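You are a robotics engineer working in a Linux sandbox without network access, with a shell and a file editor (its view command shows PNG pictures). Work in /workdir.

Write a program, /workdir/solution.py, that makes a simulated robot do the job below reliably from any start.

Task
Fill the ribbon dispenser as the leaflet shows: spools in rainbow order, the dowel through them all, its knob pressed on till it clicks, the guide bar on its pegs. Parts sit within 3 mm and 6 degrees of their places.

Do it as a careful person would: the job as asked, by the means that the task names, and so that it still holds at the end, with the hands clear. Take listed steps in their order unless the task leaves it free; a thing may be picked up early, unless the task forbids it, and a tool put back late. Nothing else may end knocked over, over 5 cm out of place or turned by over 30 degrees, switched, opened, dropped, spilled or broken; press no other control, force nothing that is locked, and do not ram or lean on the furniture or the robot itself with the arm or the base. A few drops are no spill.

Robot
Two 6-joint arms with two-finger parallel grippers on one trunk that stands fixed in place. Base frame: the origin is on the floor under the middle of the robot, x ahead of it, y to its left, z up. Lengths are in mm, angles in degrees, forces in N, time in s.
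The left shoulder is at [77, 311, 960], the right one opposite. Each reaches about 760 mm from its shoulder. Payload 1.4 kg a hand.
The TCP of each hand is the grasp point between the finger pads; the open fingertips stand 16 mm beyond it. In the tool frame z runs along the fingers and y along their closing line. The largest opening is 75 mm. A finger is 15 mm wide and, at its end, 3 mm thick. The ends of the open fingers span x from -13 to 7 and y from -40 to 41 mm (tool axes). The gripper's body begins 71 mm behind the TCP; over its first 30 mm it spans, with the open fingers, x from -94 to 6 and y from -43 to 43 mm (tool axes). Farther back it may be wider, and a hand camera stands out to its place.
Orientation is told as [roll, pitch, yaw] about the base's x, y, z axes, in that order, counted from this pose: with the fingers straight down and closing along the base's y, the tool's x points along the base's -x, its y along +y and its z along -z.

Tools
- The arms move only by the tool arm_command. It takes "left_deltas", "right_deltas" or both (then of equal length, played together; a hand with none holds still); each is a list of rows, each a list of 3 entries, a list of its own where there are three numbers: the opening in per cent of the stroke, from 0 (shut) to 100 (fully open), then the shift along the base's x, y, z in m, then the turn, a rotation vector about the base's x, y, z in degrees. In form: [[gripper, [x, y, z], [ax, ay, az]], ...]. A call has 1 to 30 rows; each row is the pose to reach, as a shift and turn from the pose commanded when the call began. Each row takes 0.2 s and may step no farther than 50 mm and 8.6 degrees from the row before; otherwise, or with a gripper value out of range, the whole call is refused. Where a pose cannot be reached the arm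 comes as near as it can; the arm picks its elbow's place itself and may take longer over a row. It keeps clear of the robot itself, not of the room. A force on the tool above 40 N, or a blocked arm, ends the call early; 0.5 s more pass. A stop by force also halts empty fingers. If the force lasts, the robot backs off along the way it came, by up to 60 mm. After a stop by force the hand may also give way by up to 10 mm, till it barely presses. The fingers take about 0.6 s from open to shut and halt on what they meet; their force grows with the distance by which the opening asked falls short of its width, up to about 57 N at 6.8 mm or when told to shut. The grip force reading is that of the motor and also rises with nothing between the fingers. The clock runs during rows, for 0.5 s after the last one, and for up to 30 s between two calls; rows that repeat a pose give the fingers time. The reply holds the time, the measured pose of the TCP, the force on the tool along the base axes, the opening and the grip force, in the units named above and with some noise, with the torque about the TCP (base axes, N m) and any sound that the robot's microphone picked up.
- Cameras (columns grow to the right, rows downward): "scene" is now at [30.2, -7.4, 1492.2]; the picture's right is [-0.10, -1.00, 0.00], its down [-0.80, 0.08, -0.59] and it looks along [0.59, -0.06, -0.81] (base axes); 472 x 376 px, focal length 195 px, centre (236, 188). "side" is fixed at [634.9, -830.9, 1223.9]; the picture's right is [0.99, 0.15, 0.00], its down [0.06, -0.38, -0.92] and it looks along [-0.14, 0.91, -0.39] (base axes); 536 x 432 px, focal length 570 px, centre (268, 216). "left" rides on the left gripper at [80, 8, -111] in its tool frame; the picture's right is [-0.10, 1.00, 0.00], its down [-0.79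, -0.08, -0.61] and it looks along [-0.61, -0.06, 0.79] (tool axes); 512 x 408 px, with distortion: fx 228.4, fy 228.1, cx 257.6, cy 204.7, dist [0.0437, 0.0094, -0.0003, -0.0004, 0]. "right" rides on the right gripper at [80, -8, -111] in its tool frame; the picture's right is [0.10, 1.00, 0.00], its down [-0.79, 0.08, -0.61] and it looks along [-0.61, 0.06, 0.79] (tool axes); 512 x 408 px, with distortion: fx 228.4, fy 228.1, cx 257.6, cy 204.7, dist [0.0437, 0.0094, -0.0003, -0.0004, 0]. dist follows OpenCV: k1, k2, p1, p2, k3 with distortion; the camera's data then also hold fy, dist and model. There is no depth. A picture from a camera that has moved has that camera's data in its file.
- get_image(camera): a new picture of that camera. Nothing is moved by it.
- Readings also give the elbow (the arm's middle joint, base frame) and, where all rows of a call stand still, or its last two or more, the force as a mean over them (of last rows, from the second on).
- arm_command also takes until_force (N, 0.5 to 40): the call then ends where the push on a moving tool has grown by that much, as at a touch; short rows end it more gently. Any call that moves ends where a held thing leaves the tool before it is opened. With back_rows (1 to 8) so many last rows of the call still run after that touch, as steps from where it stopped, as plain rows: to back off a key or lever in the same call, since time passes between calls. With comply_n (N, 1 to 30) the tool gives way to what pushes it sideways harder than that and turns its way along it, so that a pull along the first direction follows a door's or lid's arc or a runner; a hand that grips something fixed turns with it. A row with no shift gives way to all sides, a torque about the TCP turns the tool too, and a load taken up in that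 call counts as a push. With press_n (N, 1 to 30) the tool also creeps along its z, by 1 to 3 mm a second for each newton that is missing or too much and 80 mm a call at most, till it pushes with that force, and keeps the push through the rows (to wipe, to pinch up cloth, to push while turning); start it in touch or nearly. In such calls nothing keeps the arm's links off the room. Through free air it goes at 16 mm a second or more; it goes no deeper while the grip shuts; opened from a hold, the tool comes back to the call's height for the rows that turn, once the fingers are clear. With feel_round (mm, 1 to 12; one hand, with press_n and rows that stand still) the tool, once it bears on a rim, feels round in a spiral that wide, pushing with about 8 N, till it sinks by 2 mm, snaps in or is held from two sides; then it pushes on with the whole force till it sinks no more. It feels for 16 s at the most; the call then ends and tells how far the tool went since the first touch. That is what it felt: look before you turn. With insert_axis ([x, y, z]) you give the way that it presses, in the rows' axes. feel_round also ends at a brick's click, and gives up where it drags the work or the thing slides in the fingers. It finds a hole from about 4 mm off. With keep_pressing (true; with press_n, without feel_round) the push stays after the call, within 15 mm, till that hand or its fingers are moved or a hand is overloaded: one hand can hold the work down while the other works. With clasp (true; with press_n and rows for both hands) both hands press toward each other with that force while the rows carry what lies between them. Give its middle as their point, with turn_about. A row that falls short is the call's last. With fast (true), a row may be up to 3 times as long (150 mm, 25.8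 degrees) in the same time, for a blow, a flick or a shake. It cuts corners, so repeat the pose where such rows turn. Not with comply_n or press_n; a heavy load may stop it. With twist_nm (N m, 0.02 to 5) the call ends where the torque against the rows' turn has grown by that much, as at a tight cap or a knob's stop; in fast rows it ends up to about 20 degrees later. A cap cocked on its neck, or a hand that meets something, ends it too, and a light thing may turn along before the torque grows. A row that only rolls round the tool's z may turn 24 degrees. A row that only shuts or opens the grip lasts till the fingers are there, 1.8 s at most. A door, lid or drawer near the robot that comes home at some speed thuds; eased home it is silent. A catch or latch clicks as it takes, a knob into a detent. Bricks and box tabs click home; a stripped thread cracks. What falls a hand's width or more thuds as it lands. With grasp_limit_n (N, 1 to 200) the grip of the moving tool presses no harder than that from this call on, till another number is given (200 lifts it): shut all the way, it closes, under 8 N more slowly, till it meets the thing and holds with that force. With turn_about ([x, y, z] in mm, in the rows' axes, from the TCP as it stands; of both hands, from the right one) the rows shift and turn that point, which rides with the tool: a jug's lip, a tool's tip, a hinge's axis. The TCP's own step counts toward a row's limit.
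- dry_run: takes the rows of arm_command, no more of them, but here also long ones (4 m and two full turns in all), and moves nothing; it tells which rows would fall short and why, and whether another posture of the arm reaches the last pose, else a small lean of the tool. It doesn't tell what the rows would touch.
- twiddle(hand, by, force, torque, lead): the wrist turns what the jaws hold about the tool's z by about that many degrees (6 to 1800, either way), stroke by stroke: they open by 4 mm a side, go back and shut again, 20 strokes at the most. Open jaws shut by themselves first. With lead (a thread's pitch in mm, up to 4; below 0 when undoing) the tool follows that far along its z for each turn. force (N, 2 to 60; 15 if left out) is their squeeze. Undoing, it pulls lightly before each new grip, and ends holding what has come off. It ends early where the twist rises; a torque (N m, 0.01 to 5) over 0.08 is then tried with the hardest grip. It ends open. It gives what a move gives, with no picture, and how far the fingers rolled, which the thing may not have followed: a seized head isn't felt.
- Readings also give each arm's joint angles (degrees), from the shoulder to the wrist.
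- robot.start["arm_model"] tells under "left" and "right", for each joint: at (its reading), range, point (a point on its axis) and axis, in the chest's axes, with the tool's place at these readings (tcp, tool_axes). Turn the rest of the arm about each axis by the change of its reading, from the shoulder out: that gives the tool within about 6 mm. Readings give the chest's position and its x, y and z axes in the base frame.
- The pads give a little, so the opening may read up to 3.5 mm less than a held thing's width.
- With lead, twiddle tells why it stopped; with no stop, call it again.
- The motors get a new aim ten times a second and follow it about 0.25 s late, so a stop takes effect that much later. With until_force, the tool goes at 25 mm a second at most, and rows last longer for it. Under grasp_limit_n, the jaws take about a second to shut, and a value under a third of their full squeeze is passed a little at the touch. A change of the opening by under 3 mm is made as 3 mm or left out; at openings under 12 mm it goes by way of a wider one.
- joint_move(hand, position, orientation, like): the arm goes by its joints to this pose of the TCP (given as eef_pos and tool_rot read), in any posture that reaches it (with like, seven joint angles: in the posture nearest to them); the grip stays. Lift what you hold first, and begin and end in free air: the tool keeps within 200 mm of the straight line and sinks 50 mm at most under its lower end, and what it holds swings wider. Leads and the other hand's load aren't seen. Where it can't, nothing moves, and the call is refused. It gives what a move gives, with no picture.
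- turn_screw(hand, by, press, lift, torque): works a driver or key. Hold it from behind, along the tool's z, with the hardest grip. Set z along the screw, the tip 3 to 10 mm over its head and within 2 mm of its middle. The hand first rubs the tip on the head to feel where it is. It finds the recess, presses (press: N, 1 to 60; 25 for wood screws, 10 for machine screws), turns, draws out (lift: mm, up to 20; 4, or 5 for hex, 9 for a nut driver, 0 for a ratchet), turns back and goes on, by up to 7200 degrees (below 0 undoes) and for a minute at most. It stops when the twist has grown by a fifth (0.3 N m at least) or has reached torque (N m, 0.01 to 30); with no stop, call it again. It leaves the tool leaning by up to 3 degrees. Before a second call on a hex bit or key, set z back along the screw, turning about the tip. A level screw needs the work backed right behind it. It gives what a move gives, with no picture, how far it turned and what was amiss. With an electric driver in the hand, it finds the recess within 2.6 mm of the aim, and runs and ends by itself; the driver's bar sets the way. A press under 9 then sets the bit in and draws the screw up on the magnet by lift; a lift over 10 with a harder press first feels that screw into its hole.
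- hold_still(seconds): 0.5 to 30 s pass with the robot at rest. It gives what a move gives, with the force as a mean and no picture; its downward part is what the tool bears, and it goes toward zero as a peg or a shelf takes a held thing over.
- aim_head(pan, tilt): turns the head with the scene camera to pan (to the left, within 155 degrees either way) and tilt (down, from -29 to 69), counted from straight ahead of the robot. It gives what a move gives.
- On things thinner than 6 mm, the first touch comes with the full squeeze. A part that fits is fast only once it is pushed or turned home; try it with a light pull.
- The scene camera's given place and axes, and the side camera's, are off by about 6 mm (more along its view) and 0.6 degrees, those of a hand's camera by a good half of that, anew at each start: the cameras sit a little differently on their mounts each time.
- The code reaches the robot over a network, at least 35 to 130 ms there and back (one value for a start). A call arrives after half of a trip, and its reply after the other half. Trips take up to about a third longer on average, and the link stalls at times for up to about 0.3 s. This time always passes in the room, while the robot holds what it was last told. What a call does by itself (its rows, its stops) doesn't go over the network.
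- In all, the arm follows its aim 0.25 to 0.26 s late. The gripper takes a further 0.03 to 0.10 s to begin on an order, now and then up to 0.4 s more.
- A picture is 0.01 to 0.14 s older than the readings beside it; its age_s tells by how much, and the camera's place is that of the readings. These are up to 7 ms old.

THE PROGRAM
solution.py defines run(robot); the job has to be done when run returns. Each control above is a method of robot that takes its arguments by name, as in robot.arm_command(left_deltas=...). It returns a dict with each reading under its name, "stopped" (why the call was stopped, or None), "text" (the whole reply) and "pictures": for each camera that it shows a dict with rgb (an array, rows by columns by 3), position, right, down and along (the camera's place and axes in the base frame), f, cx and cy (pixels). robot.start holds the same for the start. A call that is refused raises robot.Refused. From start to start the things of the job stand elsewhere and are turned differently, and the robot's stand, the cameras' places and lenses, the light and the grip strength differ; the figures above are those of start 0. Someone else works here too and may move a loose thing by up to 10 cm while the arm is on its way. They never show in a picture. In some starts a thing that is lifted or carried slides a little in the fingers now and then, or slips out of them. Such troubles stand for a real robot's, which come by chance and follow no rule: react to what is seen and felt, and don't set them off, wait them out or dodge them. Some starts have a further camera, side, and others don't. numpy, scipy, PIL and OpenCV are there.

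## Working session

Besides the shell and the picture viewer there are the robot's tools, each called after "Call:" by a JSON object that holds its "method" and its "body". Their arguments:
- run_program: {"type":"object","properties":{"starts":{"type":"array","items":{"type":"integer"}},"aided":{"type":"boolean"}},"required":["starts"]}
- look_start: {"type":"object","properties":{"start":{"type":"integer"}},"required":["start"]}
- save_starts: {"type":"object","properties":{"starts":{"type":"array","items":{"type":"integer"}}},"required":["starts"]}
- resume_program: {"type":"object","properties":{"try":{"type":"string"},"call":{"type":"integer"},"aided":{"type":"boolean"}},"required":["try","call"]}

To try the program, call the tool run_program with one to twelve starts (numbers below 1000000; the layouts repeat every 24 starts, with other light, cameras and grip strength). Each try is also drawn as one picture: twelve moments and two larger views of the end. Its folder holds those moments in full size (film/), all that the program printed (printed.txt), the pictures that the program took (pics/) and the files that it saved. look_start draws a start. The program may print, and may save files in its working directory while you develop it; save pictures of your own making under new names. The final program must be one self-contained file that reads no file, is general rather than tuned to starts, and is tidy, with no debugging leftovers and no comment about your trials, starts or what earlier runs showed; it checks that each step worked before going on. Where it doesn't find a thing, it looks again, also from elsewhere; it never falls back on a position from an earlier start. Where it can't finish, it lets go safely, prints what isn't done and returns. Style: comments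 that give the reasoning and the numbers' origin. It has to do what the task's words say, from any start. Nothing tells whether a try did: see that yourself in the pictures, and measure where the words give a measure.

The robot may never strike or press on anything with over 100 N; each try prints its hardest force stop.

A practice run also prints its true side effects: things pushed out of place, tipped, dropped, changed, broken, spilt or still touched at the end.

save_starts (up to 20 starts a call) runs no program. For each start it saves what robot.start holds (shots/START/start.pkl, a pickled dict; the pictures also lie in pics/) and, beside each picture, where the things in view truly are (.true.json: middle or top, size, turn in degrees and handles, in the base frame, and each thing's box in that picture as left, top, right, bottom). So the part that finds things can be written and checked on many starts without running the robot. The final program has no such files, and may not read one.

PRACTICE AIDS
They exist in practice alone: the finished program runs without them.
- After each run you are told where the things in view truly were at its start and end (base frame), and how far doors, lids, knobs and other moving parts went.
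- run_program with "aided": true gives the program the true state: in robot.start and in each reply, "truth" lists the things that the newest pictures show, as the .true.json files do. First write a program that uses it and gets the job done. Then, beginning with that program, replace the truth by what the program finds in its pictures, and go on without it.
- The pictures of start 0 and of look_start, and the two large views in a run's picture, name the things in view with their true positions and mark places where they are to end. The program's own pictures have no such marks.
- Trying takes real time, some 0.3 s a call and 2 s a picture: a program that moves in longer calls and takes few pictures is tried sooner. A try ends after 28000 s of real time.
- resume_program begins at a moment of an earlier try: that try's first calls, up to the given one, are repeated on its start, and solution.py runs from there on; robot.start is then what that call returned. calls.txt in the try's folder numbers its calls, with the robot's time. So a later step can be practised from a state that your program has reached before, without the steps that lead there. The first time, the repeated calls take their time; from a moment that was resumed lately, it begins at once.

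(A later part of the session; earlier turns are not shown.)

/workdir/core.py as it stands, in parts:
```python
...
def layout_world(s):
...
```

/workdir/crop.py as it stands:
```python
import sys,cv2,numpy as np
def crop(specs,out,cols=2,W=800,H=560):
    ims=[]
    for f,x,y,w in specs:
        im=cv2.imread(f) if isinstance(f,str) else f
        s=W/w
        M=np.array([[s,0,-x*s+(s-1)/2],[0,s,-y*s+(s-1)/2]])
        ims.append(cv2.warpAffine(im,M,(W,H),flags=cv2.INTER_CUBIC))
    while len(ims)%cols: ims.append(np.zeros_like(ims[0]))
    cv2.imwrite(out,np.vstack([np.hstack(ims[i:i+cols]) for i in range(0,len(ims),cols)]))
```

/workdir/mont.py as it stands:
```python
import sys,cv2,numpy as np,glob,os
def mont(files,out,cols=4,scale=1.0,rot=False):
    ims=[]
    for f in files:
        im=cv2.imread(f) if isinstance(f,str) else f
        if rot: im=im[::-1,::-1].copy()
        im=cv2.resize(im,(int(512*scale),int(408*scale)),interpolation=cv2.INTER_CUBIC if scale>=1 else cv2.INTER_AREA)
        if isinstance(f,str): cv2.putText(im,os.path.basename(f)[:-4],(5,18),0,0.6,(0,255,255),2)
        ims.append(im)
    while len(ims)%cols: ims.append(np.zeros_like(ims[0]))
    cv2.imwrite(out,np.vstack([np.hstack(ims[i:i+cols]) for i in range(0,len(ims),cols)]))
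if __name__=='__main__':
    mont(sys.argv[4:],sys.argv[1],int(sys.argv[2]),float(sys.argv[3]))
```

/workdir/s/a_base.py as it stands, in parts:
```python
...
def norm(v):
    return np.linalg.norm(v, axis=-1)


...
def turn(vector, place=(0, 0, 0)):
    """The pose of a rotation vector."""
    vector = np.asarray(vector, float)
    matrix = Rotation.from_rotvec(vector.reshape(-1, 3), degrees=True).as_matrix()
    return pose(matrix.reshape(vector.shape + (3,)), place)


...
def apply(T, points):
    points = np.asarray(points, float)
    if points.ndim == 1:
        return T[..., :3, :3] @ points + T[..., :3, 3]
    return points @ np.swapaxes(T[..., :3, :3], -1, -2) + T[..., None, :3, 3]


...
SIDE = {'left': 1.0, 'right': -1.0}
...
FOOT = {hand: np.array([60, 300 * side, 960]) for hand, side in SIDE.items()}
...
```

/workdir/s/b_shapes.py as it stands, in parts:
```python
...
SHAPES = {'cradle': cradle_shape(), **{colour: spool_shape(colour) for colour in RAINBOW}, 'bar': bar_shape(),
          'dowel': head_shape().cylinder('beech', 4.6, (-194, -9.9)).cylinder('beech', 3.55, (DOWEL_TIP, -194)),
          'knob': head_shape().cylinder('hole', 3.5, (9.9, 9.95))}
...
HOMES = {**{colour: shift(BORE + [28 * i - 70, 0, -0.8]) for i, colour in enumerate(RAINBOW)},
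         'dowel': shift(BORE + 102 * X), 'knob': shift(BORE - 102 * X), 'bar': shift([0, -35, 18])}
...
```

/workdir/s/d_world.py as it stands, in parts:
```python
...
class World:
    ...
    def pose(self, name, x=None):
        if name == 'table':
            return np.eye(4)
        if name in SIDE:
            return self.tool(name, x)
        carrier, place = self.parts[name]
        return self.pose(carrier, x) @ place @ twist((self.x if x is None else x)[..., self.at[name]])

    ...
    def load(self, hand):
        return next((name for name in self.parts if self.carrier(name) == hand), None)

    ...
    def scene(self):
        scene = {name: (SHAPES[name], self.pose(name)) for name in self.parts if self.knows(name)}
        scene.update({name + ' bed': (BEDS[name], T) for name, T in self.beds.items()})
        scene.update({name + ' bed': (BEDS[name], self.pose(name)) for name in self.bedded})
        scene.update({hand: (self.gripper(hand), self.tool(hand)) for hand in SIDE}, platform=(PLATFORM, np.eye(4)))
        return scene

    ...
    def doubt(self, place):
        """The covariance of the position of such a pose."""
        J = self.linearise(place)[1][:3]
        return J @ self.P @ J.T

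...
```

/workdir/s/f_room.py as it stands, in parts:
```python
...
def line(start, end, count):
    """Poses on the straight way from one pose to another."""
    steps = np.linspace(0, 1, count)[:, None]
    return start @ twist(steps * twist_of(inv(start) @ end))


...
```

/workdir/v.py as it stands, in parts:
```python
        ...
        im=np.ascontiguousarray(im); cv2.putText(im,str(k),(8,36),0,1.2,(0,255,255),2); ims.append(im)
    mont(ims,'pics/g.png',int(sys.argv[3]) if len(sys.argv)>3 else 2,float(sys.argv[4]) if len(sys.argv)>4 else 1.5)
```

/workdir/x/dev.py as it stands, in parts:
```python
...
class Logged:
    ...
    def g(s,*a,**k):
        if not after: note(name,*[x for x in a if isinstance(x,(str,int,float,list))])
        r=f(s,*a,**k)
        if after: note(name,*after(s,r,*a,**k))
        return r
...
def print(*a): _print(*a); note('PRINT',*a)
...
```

```bash
cd /workdir && cat core.py t3.py; python3 -c "
import pickle
L=pickle.load(open('layouts.pkl','rb')); print(type(L), len(L)); k=list(L)[0] if isinstance(L,dict) else 0; print(k, {a:(b.shape if hasattr(b,'shape') else b) for a,b in L[k].items()})"; ls pics; grep -l -i "block" runs/*/printed.txt runs/*/calls.txt | head
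```

```text
import sys,pickle,json,time,glob,os
for f in sorted(glob.glob('/workdir/s/[a-y]_*.py')): exec(compile(open(f).read(),f,'exec'))
np.set_printoptions(precision=2,suppress=True,linewidth=190)
from mont import mont
from crop import crop
def Tof(r,h): return pose(Rotation.from_euler('xyz', r[h + '_tool_rot'], degrees=True).as_matrix(), r[h + '_eef_pos'])@FINGERS_DOWN
def draw(w,p,S=2,blind=True):
    im=np.clip(p.rgb,0,255).astype(np.uint8)[...,::-1].copy()
    if blind:
        e=cv2.morphologyEx(p.blind,cv2.MORPH_GRADIENT,np.ones((2,2)))>0; im[e]=(255,0,255)
    im=cv2.resize(im,None,fx=S,fy=S,interpolation=cv2.INTER_CUBIC); cam=w.camera(p.hand); sc=w.scene()
    for n in w.parts:
        pts=w.probes(p,n,cam,sc)[0]
        if len(pts):
            for u in p.project(apply(inv(cam)@sc[n][1],pts)): cv2.circle(im,tuple(np.round((u*S+(S-1)/2)*8).astype(int)),7,(0,255,0),-1,cv2.LINE_AA,3)
    return im
NAMES={'dispenser cradle':'cradle','guide bar':'bar','end knob':'knob','spool dowel':'dowel',**{c+' satin spool':c for c in RAINBOW}}
def middle(w,n):
    return apply(w.pose(n),{'cradle':[0,0,33.5],'dowel':[-98,0,0]}.get(n,[0,0,0]))
def pics(run):
    """yields (hand, data, readings{hand:q}, openings) for each picture of a log"""
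    log=pickle.load(open(f'runs/{run}/log.pkl','rb')); last=log[0][2]
    truth={NAMES[t['name']]:t for _,_,r in log for t in r.get('truth',[]) if t['name'] in NAMES}
    out=[(h,last['pictures'][h],last) for h in SIDE]
    for n,kw,r in log:
        if 'left_eef_pos' in r: last=r
        if n=='get_image' and kw['camera'] in SIDE: out.append((kw['camera'],r['pictures'][kw['camera']],last))
    return out,truth
def feed(w,r):
    for h in SIDE:
        q=joints_at(h,Tof(r,h)); w.arm_moved(h,q,np.clip(w.way[h]+(q-w.q[h])/0.5,-1,1)); w.opening[h]=r[h+'_opening']
RUNS=['009_start%d'%i for i in (1,2,3,4,5,6,8,9,16,19)]
DEBUG=lambda *a:None
def truth_world(P,tr):
    w=World({h:Tof(P[0][2],h) for h in SIDE})
    for n,t in tr.items():
        c=np.array(t['centre']); yaw=t['yaw']
        if n=='cradle': T=turn(yaw*Z,[*c[:2],740])
        elif n=='bar': T=turn(yaw*Z,c)
        elif n=='knob': T=turn(90*Y,c)
        elif n=='dowel': continue
        else:
            a,b=('green','red') if n in('green','red','purple') else ('blue','yellow')
            d=np.array(tr[a]['centre'])-tr[b]['centre']; T=turn(np.degrees(np.arctan2(d[1],d[0]))*Z,c)
        w.put(n,'table',T,along(T,spread([0.5,0.5,0.3],[.3,.3,1])))
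        if n in RAINBOW: w.bedded.add(n)
    return w
def layout_world(s):
    tr=pickle.load(open('/workdir/layouts.pkl','rb'))[s]; r=pickle.load(open(f'/workdir/shots/{s}/start.pkl','rb'))
    tr={n:t for n,t in tr.items() if n in SHAPES}
    if 'orange' not in tr: tr['orange']={'centre':2*np.array(tr['blue']['centre'])-tr['yellow']['centre'],'yaw':0}
    w=truth_world([(0,0,r)],tr); T=turn((tr['dowel']['yaw']-27)*Z,tr['dowel']['centre'])@shift(98*X); w.put('dowel','table',T,spread(1,1)); w.bedded.add('dowel')
    room=Room(w)
    for n in w.parts: room.widen(apply(w.pose(n),SHAPES[n].corners))
    room.widen(apply(w.pose('cradle'),[[340,11,37],[-150,11,37]]))
    return w,room
from core import *
names=sys.argv[2].split(',') if len(sys.argv)>2 else RAINBOW+['dowel','knob','bar']
for s in range(int(sys.argv[1]),24,2):
    w,room=layout_world(s); pl=Planner(room); out=[]; t0=time.time()
    for n in RAINBOW+['dowel','knob','bar']:
        o=[]
        for h in SIDE:
          for k,G in enumerate(GRASPS[kind(n)] if n in names else []):
            ig=(OTHER[h],)
            t=pl.takings(h,n,G,ig)[0]; p=pl.settings(h,n,G,ig)[0]
            b=np.minimum(t,p)-G.costs
            o.append((b.max(),h[0]+'  s'[2*k],t.max(),p.max(),b))
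        if o:
            best=max(o,key=lambda a:a[0])
            if best[0]>-5: out.append('%s:%s%.1f'%(n[:3],best[1].strip(),best[0]))
            else: out.append(('%s:NO(t%s p%s)'%(n[:3],'/'.join('%.1f'%a[2] for a in o),'/'.join('%.1f'%a[3] for a in o))).replace('-inf','-'))
        w.put(n,'cradle',w.pose('cradle')@HOMES[n],spread(1,1))
    print(s,*out,'%.0fs'%(time.time()-t0),flush=True)
<class 'dict'> 24
0 {'cradle': {'name': 'dispenser cradle', 'centre': [554.0, 48.0, 773.0], 'size': [184.0, 90.0, 67.0], 'yaw': -107.0, 'tilt': 0, 'foot_top_z': [740.0, 807.0], 'box': [13, 239, 129, 288]}, 'red': {'name': 'red satin spool', 'centre': [529.0, -202.0, 774.0], 'size': [54.0, 54.0, 22.0], 'yaw': -166.0, 'tilt': 90, 'foot_top_z': [747.0, 801.0]}, 'orange': {'name': 'orange satin spool', 'centre': [478.0, 309.0, 774.0], 'size': [54.0, 54.0, 22.0], 'yaw': -180.0, 'tilt': 90, 'foot_top_z': [747.0, 801.0]}, 'yellow': {'name': 'yellow satin spool', 'centre': [478.0, 201.0, 774.0], 'size': [54.0, 54.0, 22.0], 'yaw': 0.0, 'tilt': 90, 'foot_top_z': [747.0, 801.0], 'box': [119, 227, 149, 257]}, 'green': {'name': 'green satin spool', 'centre': [516.0, -150.0, 774.0], 'size': [54.0, 54.0, 22.0], 'yaw': 13.0, 'tilt': 90, 'foot_top_z': [747.0, 801.0]}, 'blue': {'name': 'blue satin spool', 'centre': [478.0, 255.0, 774.0], 'size': [54.0, 54.0, 22.0], 'yaw': 180.0, 'tilt': 90, 'foot_top_z': [747.0, 801.0], 'box': [149, 226, 161, 238]}, 'purple': {'name': 'purple satin spool', 'centre': [541.0, -255.0, 774.0], 'size': [54.0, 54.0, 22.0], 'yaw': 13.0, 'tilt': 90, 'foot_top_z': [747.0, 801.0]}, 'dowel': {'name': 'spool dowel', 'centre': [710.0, -91.0, 759.0], 'size': [22.0, 22.0, 216.0], 'yaw': -68.0, 'tilt': 90, 'foot_top_z': [748.0, 770.0], 'box': [15, 301, 96, 314]}, 'bar': {'name':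 'guide bar', 'centre': [456.0, 40.0, 750.0], 'size': [184.0, 16.0, 20.0], 'yaw': -76.0, 'tilt': 0, 'foot_top_z': [740.0, 760.0], 'box': [6, 212, 99, 248]}, 'knob': {'name': 'end knob', 'centre': [599.0, 302.0, 750.0], 'size': [22.0, 22.0, 20.0], 'yaw': 172.0, 'tilt': 0, 'foot_top_z': [740.0, 760.0], 'box': [203, 262, 211, 275]}, 'grooved post': {'name': 'grooved post', 'centre': [680.0, -528.0, 814.0], 'size': [18.0, 18.0, 136.0], 'yaw': -79.0, 'tilt': 0, 'foot_top_z': [746.0, 882.0]}, 'spool holder': {'name': 'spool holder', 'centre': [529.0, -202.0, 749.0], 'size': [156.0, 52.0, 17.0], 'yaw': -77.0, 'tilt': 0, 'foot_top_z': [740.0, 757.0], 'box': [-6, 251, 6, 265]}, 'post stand': {'name': 'post stand', 'centre': [654.0, -533.0, 751.0], 'size': [200.0, 52.0, 22.0], 'yaw': 11.0, 'tilt': 0, 'foot_top_z': [740.0, 762.0]}}
g.png
g1.png
l.png
m.png
m2.png
mean_left.png
mean_right.png
scenes0.png
scenes1.png
side0.png
```

```bash
cd /workdir && cat > plan.py <<'E'
from core import *
L=pickle.load(open('layouts.pkl','rb')); ims=[]
COL={'red':(0,0,255),'orange':(0,140,255),'yellow':(0,220,220),'green':(0,180,0),'blue':(255,80,0),'purple':(200,0,160),'cradle':(0,0,0),'bar':(200,120,255),'knob':(160,160,0),'dowel':(120,120,0)}
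def px(p): return np.c_[(900-p[...,1])*0.3,(850-p[...,0])*0.3].astype(np.int32)
for s in range(24):
    w,room=layout_world(s); im=np.full((270,465,3),255,np.uint8)
    for h in SIDE:
        c=px(FOOT[h][None])[0]; cv2.circle(im,tuple(c),int(740*.3),(200,200,200),1); cv2.circle(im,tuple(c),3,(0,0,0),-1)
    for n,(sh,T) in w.scene().items():
        if n in SIDE: continue
        cv2.polylines(im,[cv2.convexHull(px(apply(T,sh.corners)))],True,COL.get(n,(150,150,150)),1)
    for n,t in L[s].items():
        if n not in SHAPES:
            b=np.array([[-1,-1,0],[1,-1,0],[1,1,0],[-1,1,0]])*t['size']/2; cv2.polylines(im,[px(apply(turn(t['yaw']*Z,t['centre']),b))],True,(80,80,200),1)
    C=w.pose('cradle'); cv2.line(im,*map(tuple,px(apply(C,[[92,11,0],[310,11,0]]))),(0,200,0),1)
    hd=apply(C,HOMES['dowel'][:3,3])
    cv2.putText(im,'%d c(%d,%d) yaw%d head R%d L%d'%(s,*C[:2,3],np.degrees(np.arctan2(C[1,0],C[0,0])),norm(hd-FOOT['right']),norm(hd-FOOT['left'])),(3,12),0,0.45,(0,0,0),1); im[-1]=0; im[:,-1]=0; ims.append(im)
cv2.imwrite('pics/g.png',np.vstack([np.hstack(ims[i:i+4]) for i in range(0,24,4)]))
E
OMP_NUM_THREADS=1 python3 plan.py
```

```text
(no output)
```

View /workdir/pics/g.png

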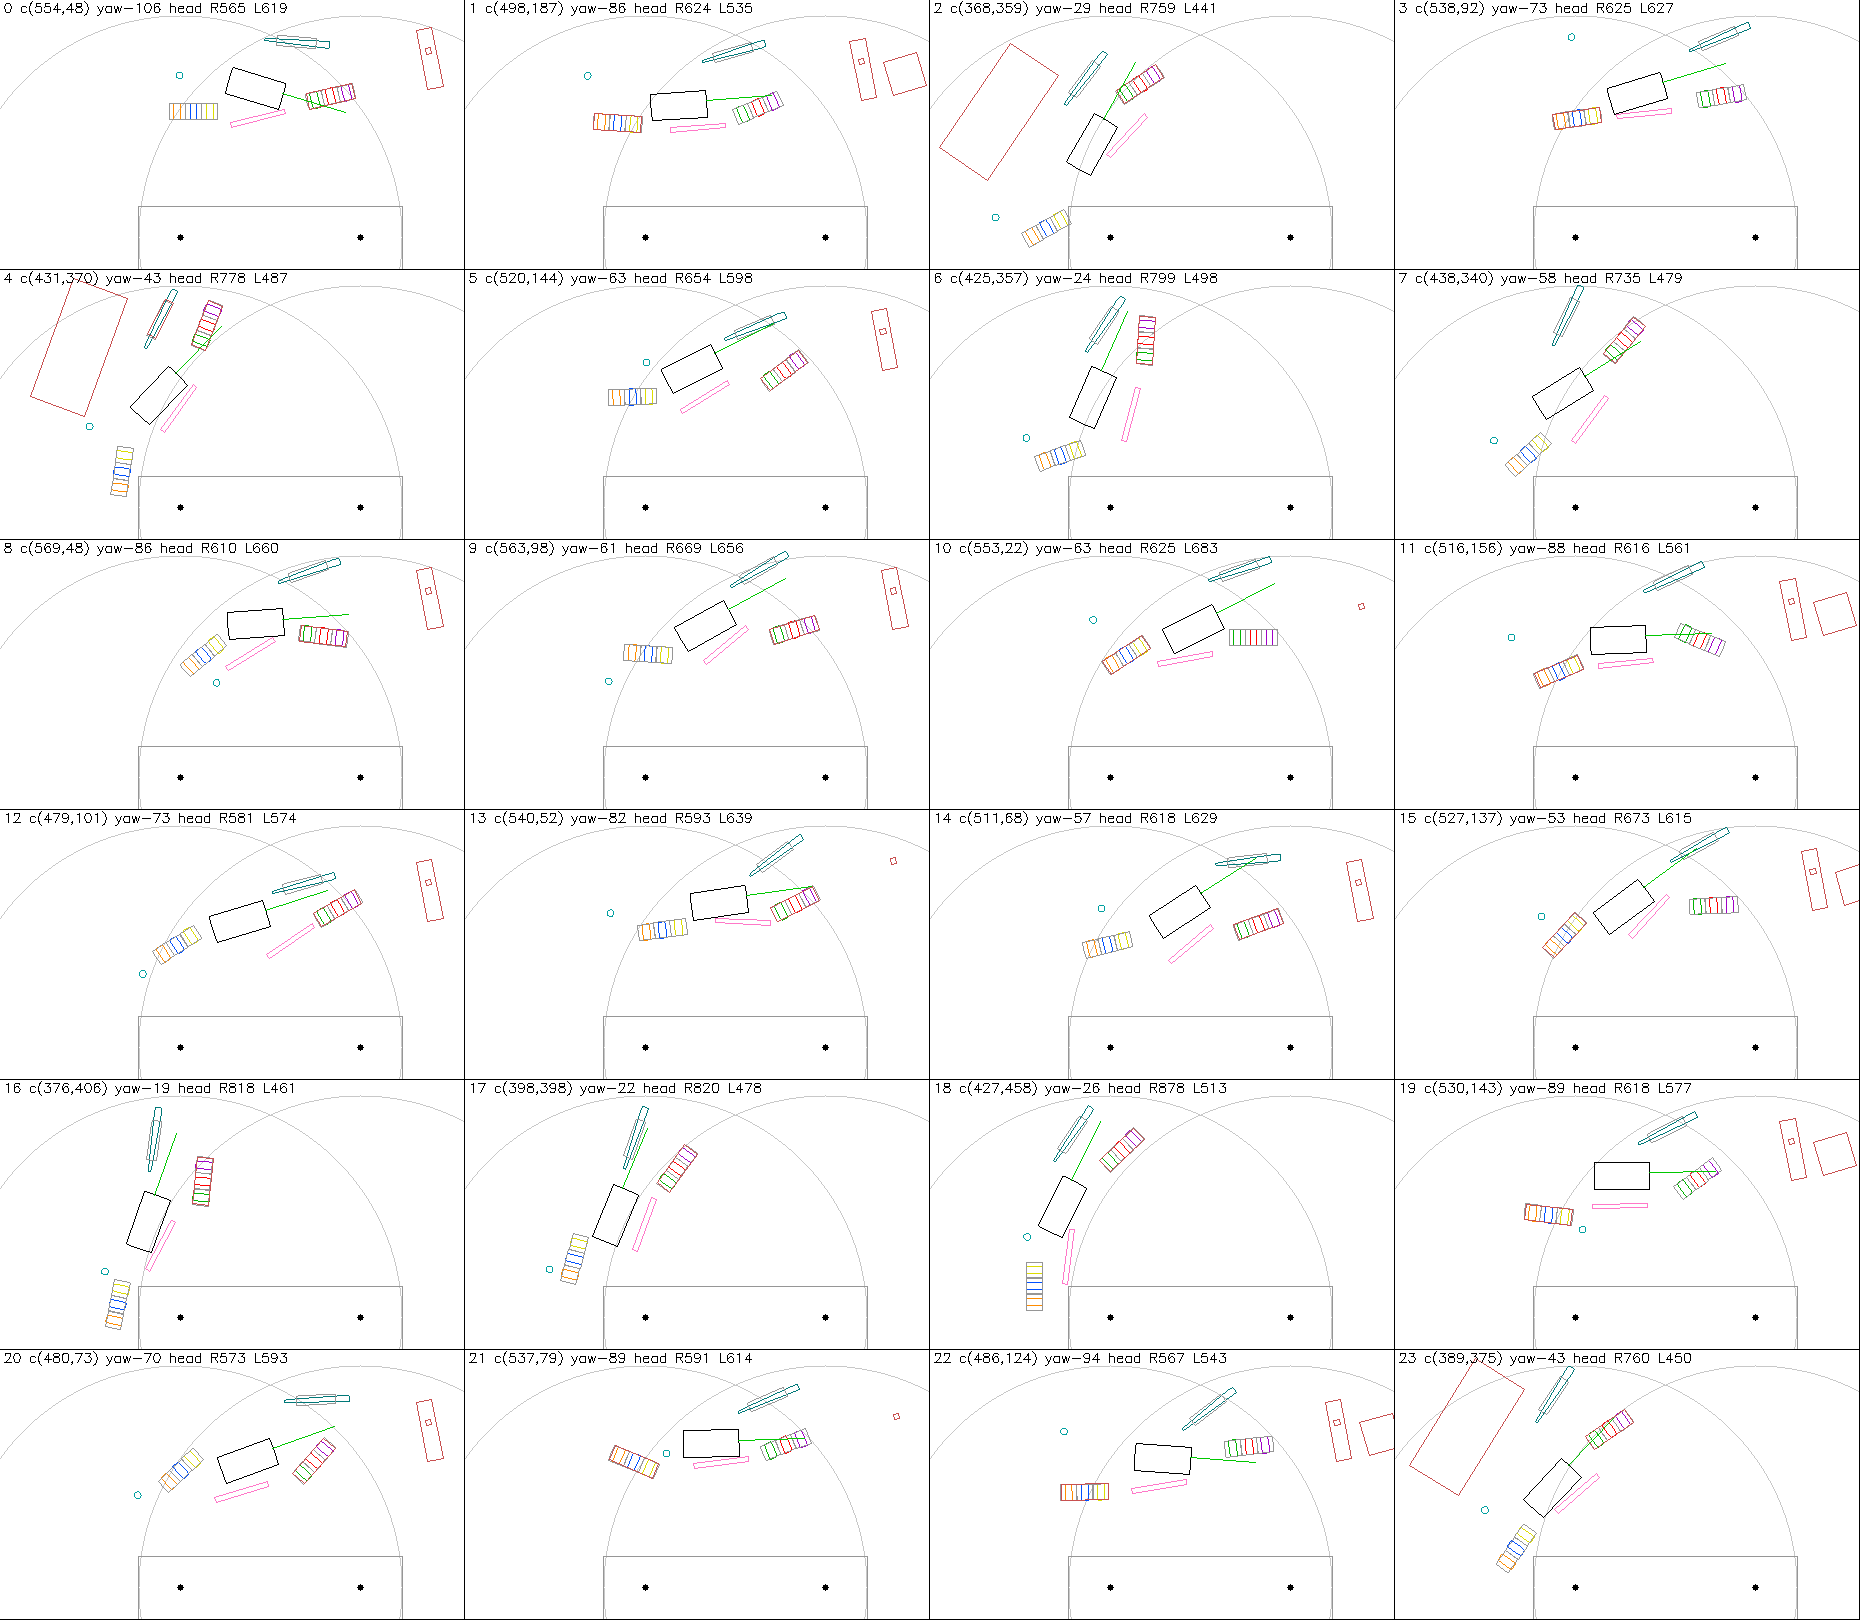

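```bash
cd /workdir && cat > top.py <<'E'
from core import *
ims=[]
for s in map(int,sys.argv[1].split(',')):
    r=pickle.load(open(f'shots/{s}/start.pkl','rb')); d=r['pictures']['scene']
    ys,xs=np.meshgrid(np.arange(1000,-400,-3.),np.arange(950,-100,-3.)); P=np.stack([xs,ys,0*xs+740],-1)-d['position']
    z=P@d['along']; uv=np.stack([d['cx']+d['f']*(P@d['right'])/z,d['cy']+d['f']*(P@d['down'])/z],-1).astype(np.float32)
    im=cv2.remap(d['rgb'][...,::-1].copy(),uv,None,cv2.INTER_CUBIC)
    for h in SIDE:
        c=(int((1000-FOOT[h][1])/3),int((950-FOOT[h][0])/3)); cv2.circle(im,c,int(740/3),(0,0,255),1); cv2.circle(im,c,3,(0,0,255),-1)
    cv2.putText(im,str(s),(5,20),0,.7,(0,255,255),2); ims.append(im)
cv2.imwrite('pics/g.png',np.vstack([np.hstack(ims[i:i+4]) for i in range(0,len(ims),4)]))
E
OMP_NUM_THREADS=1 python3 top.py 2,4,6,7,16,17,18,23,0,9,12,15
```

```text
(no output)
```

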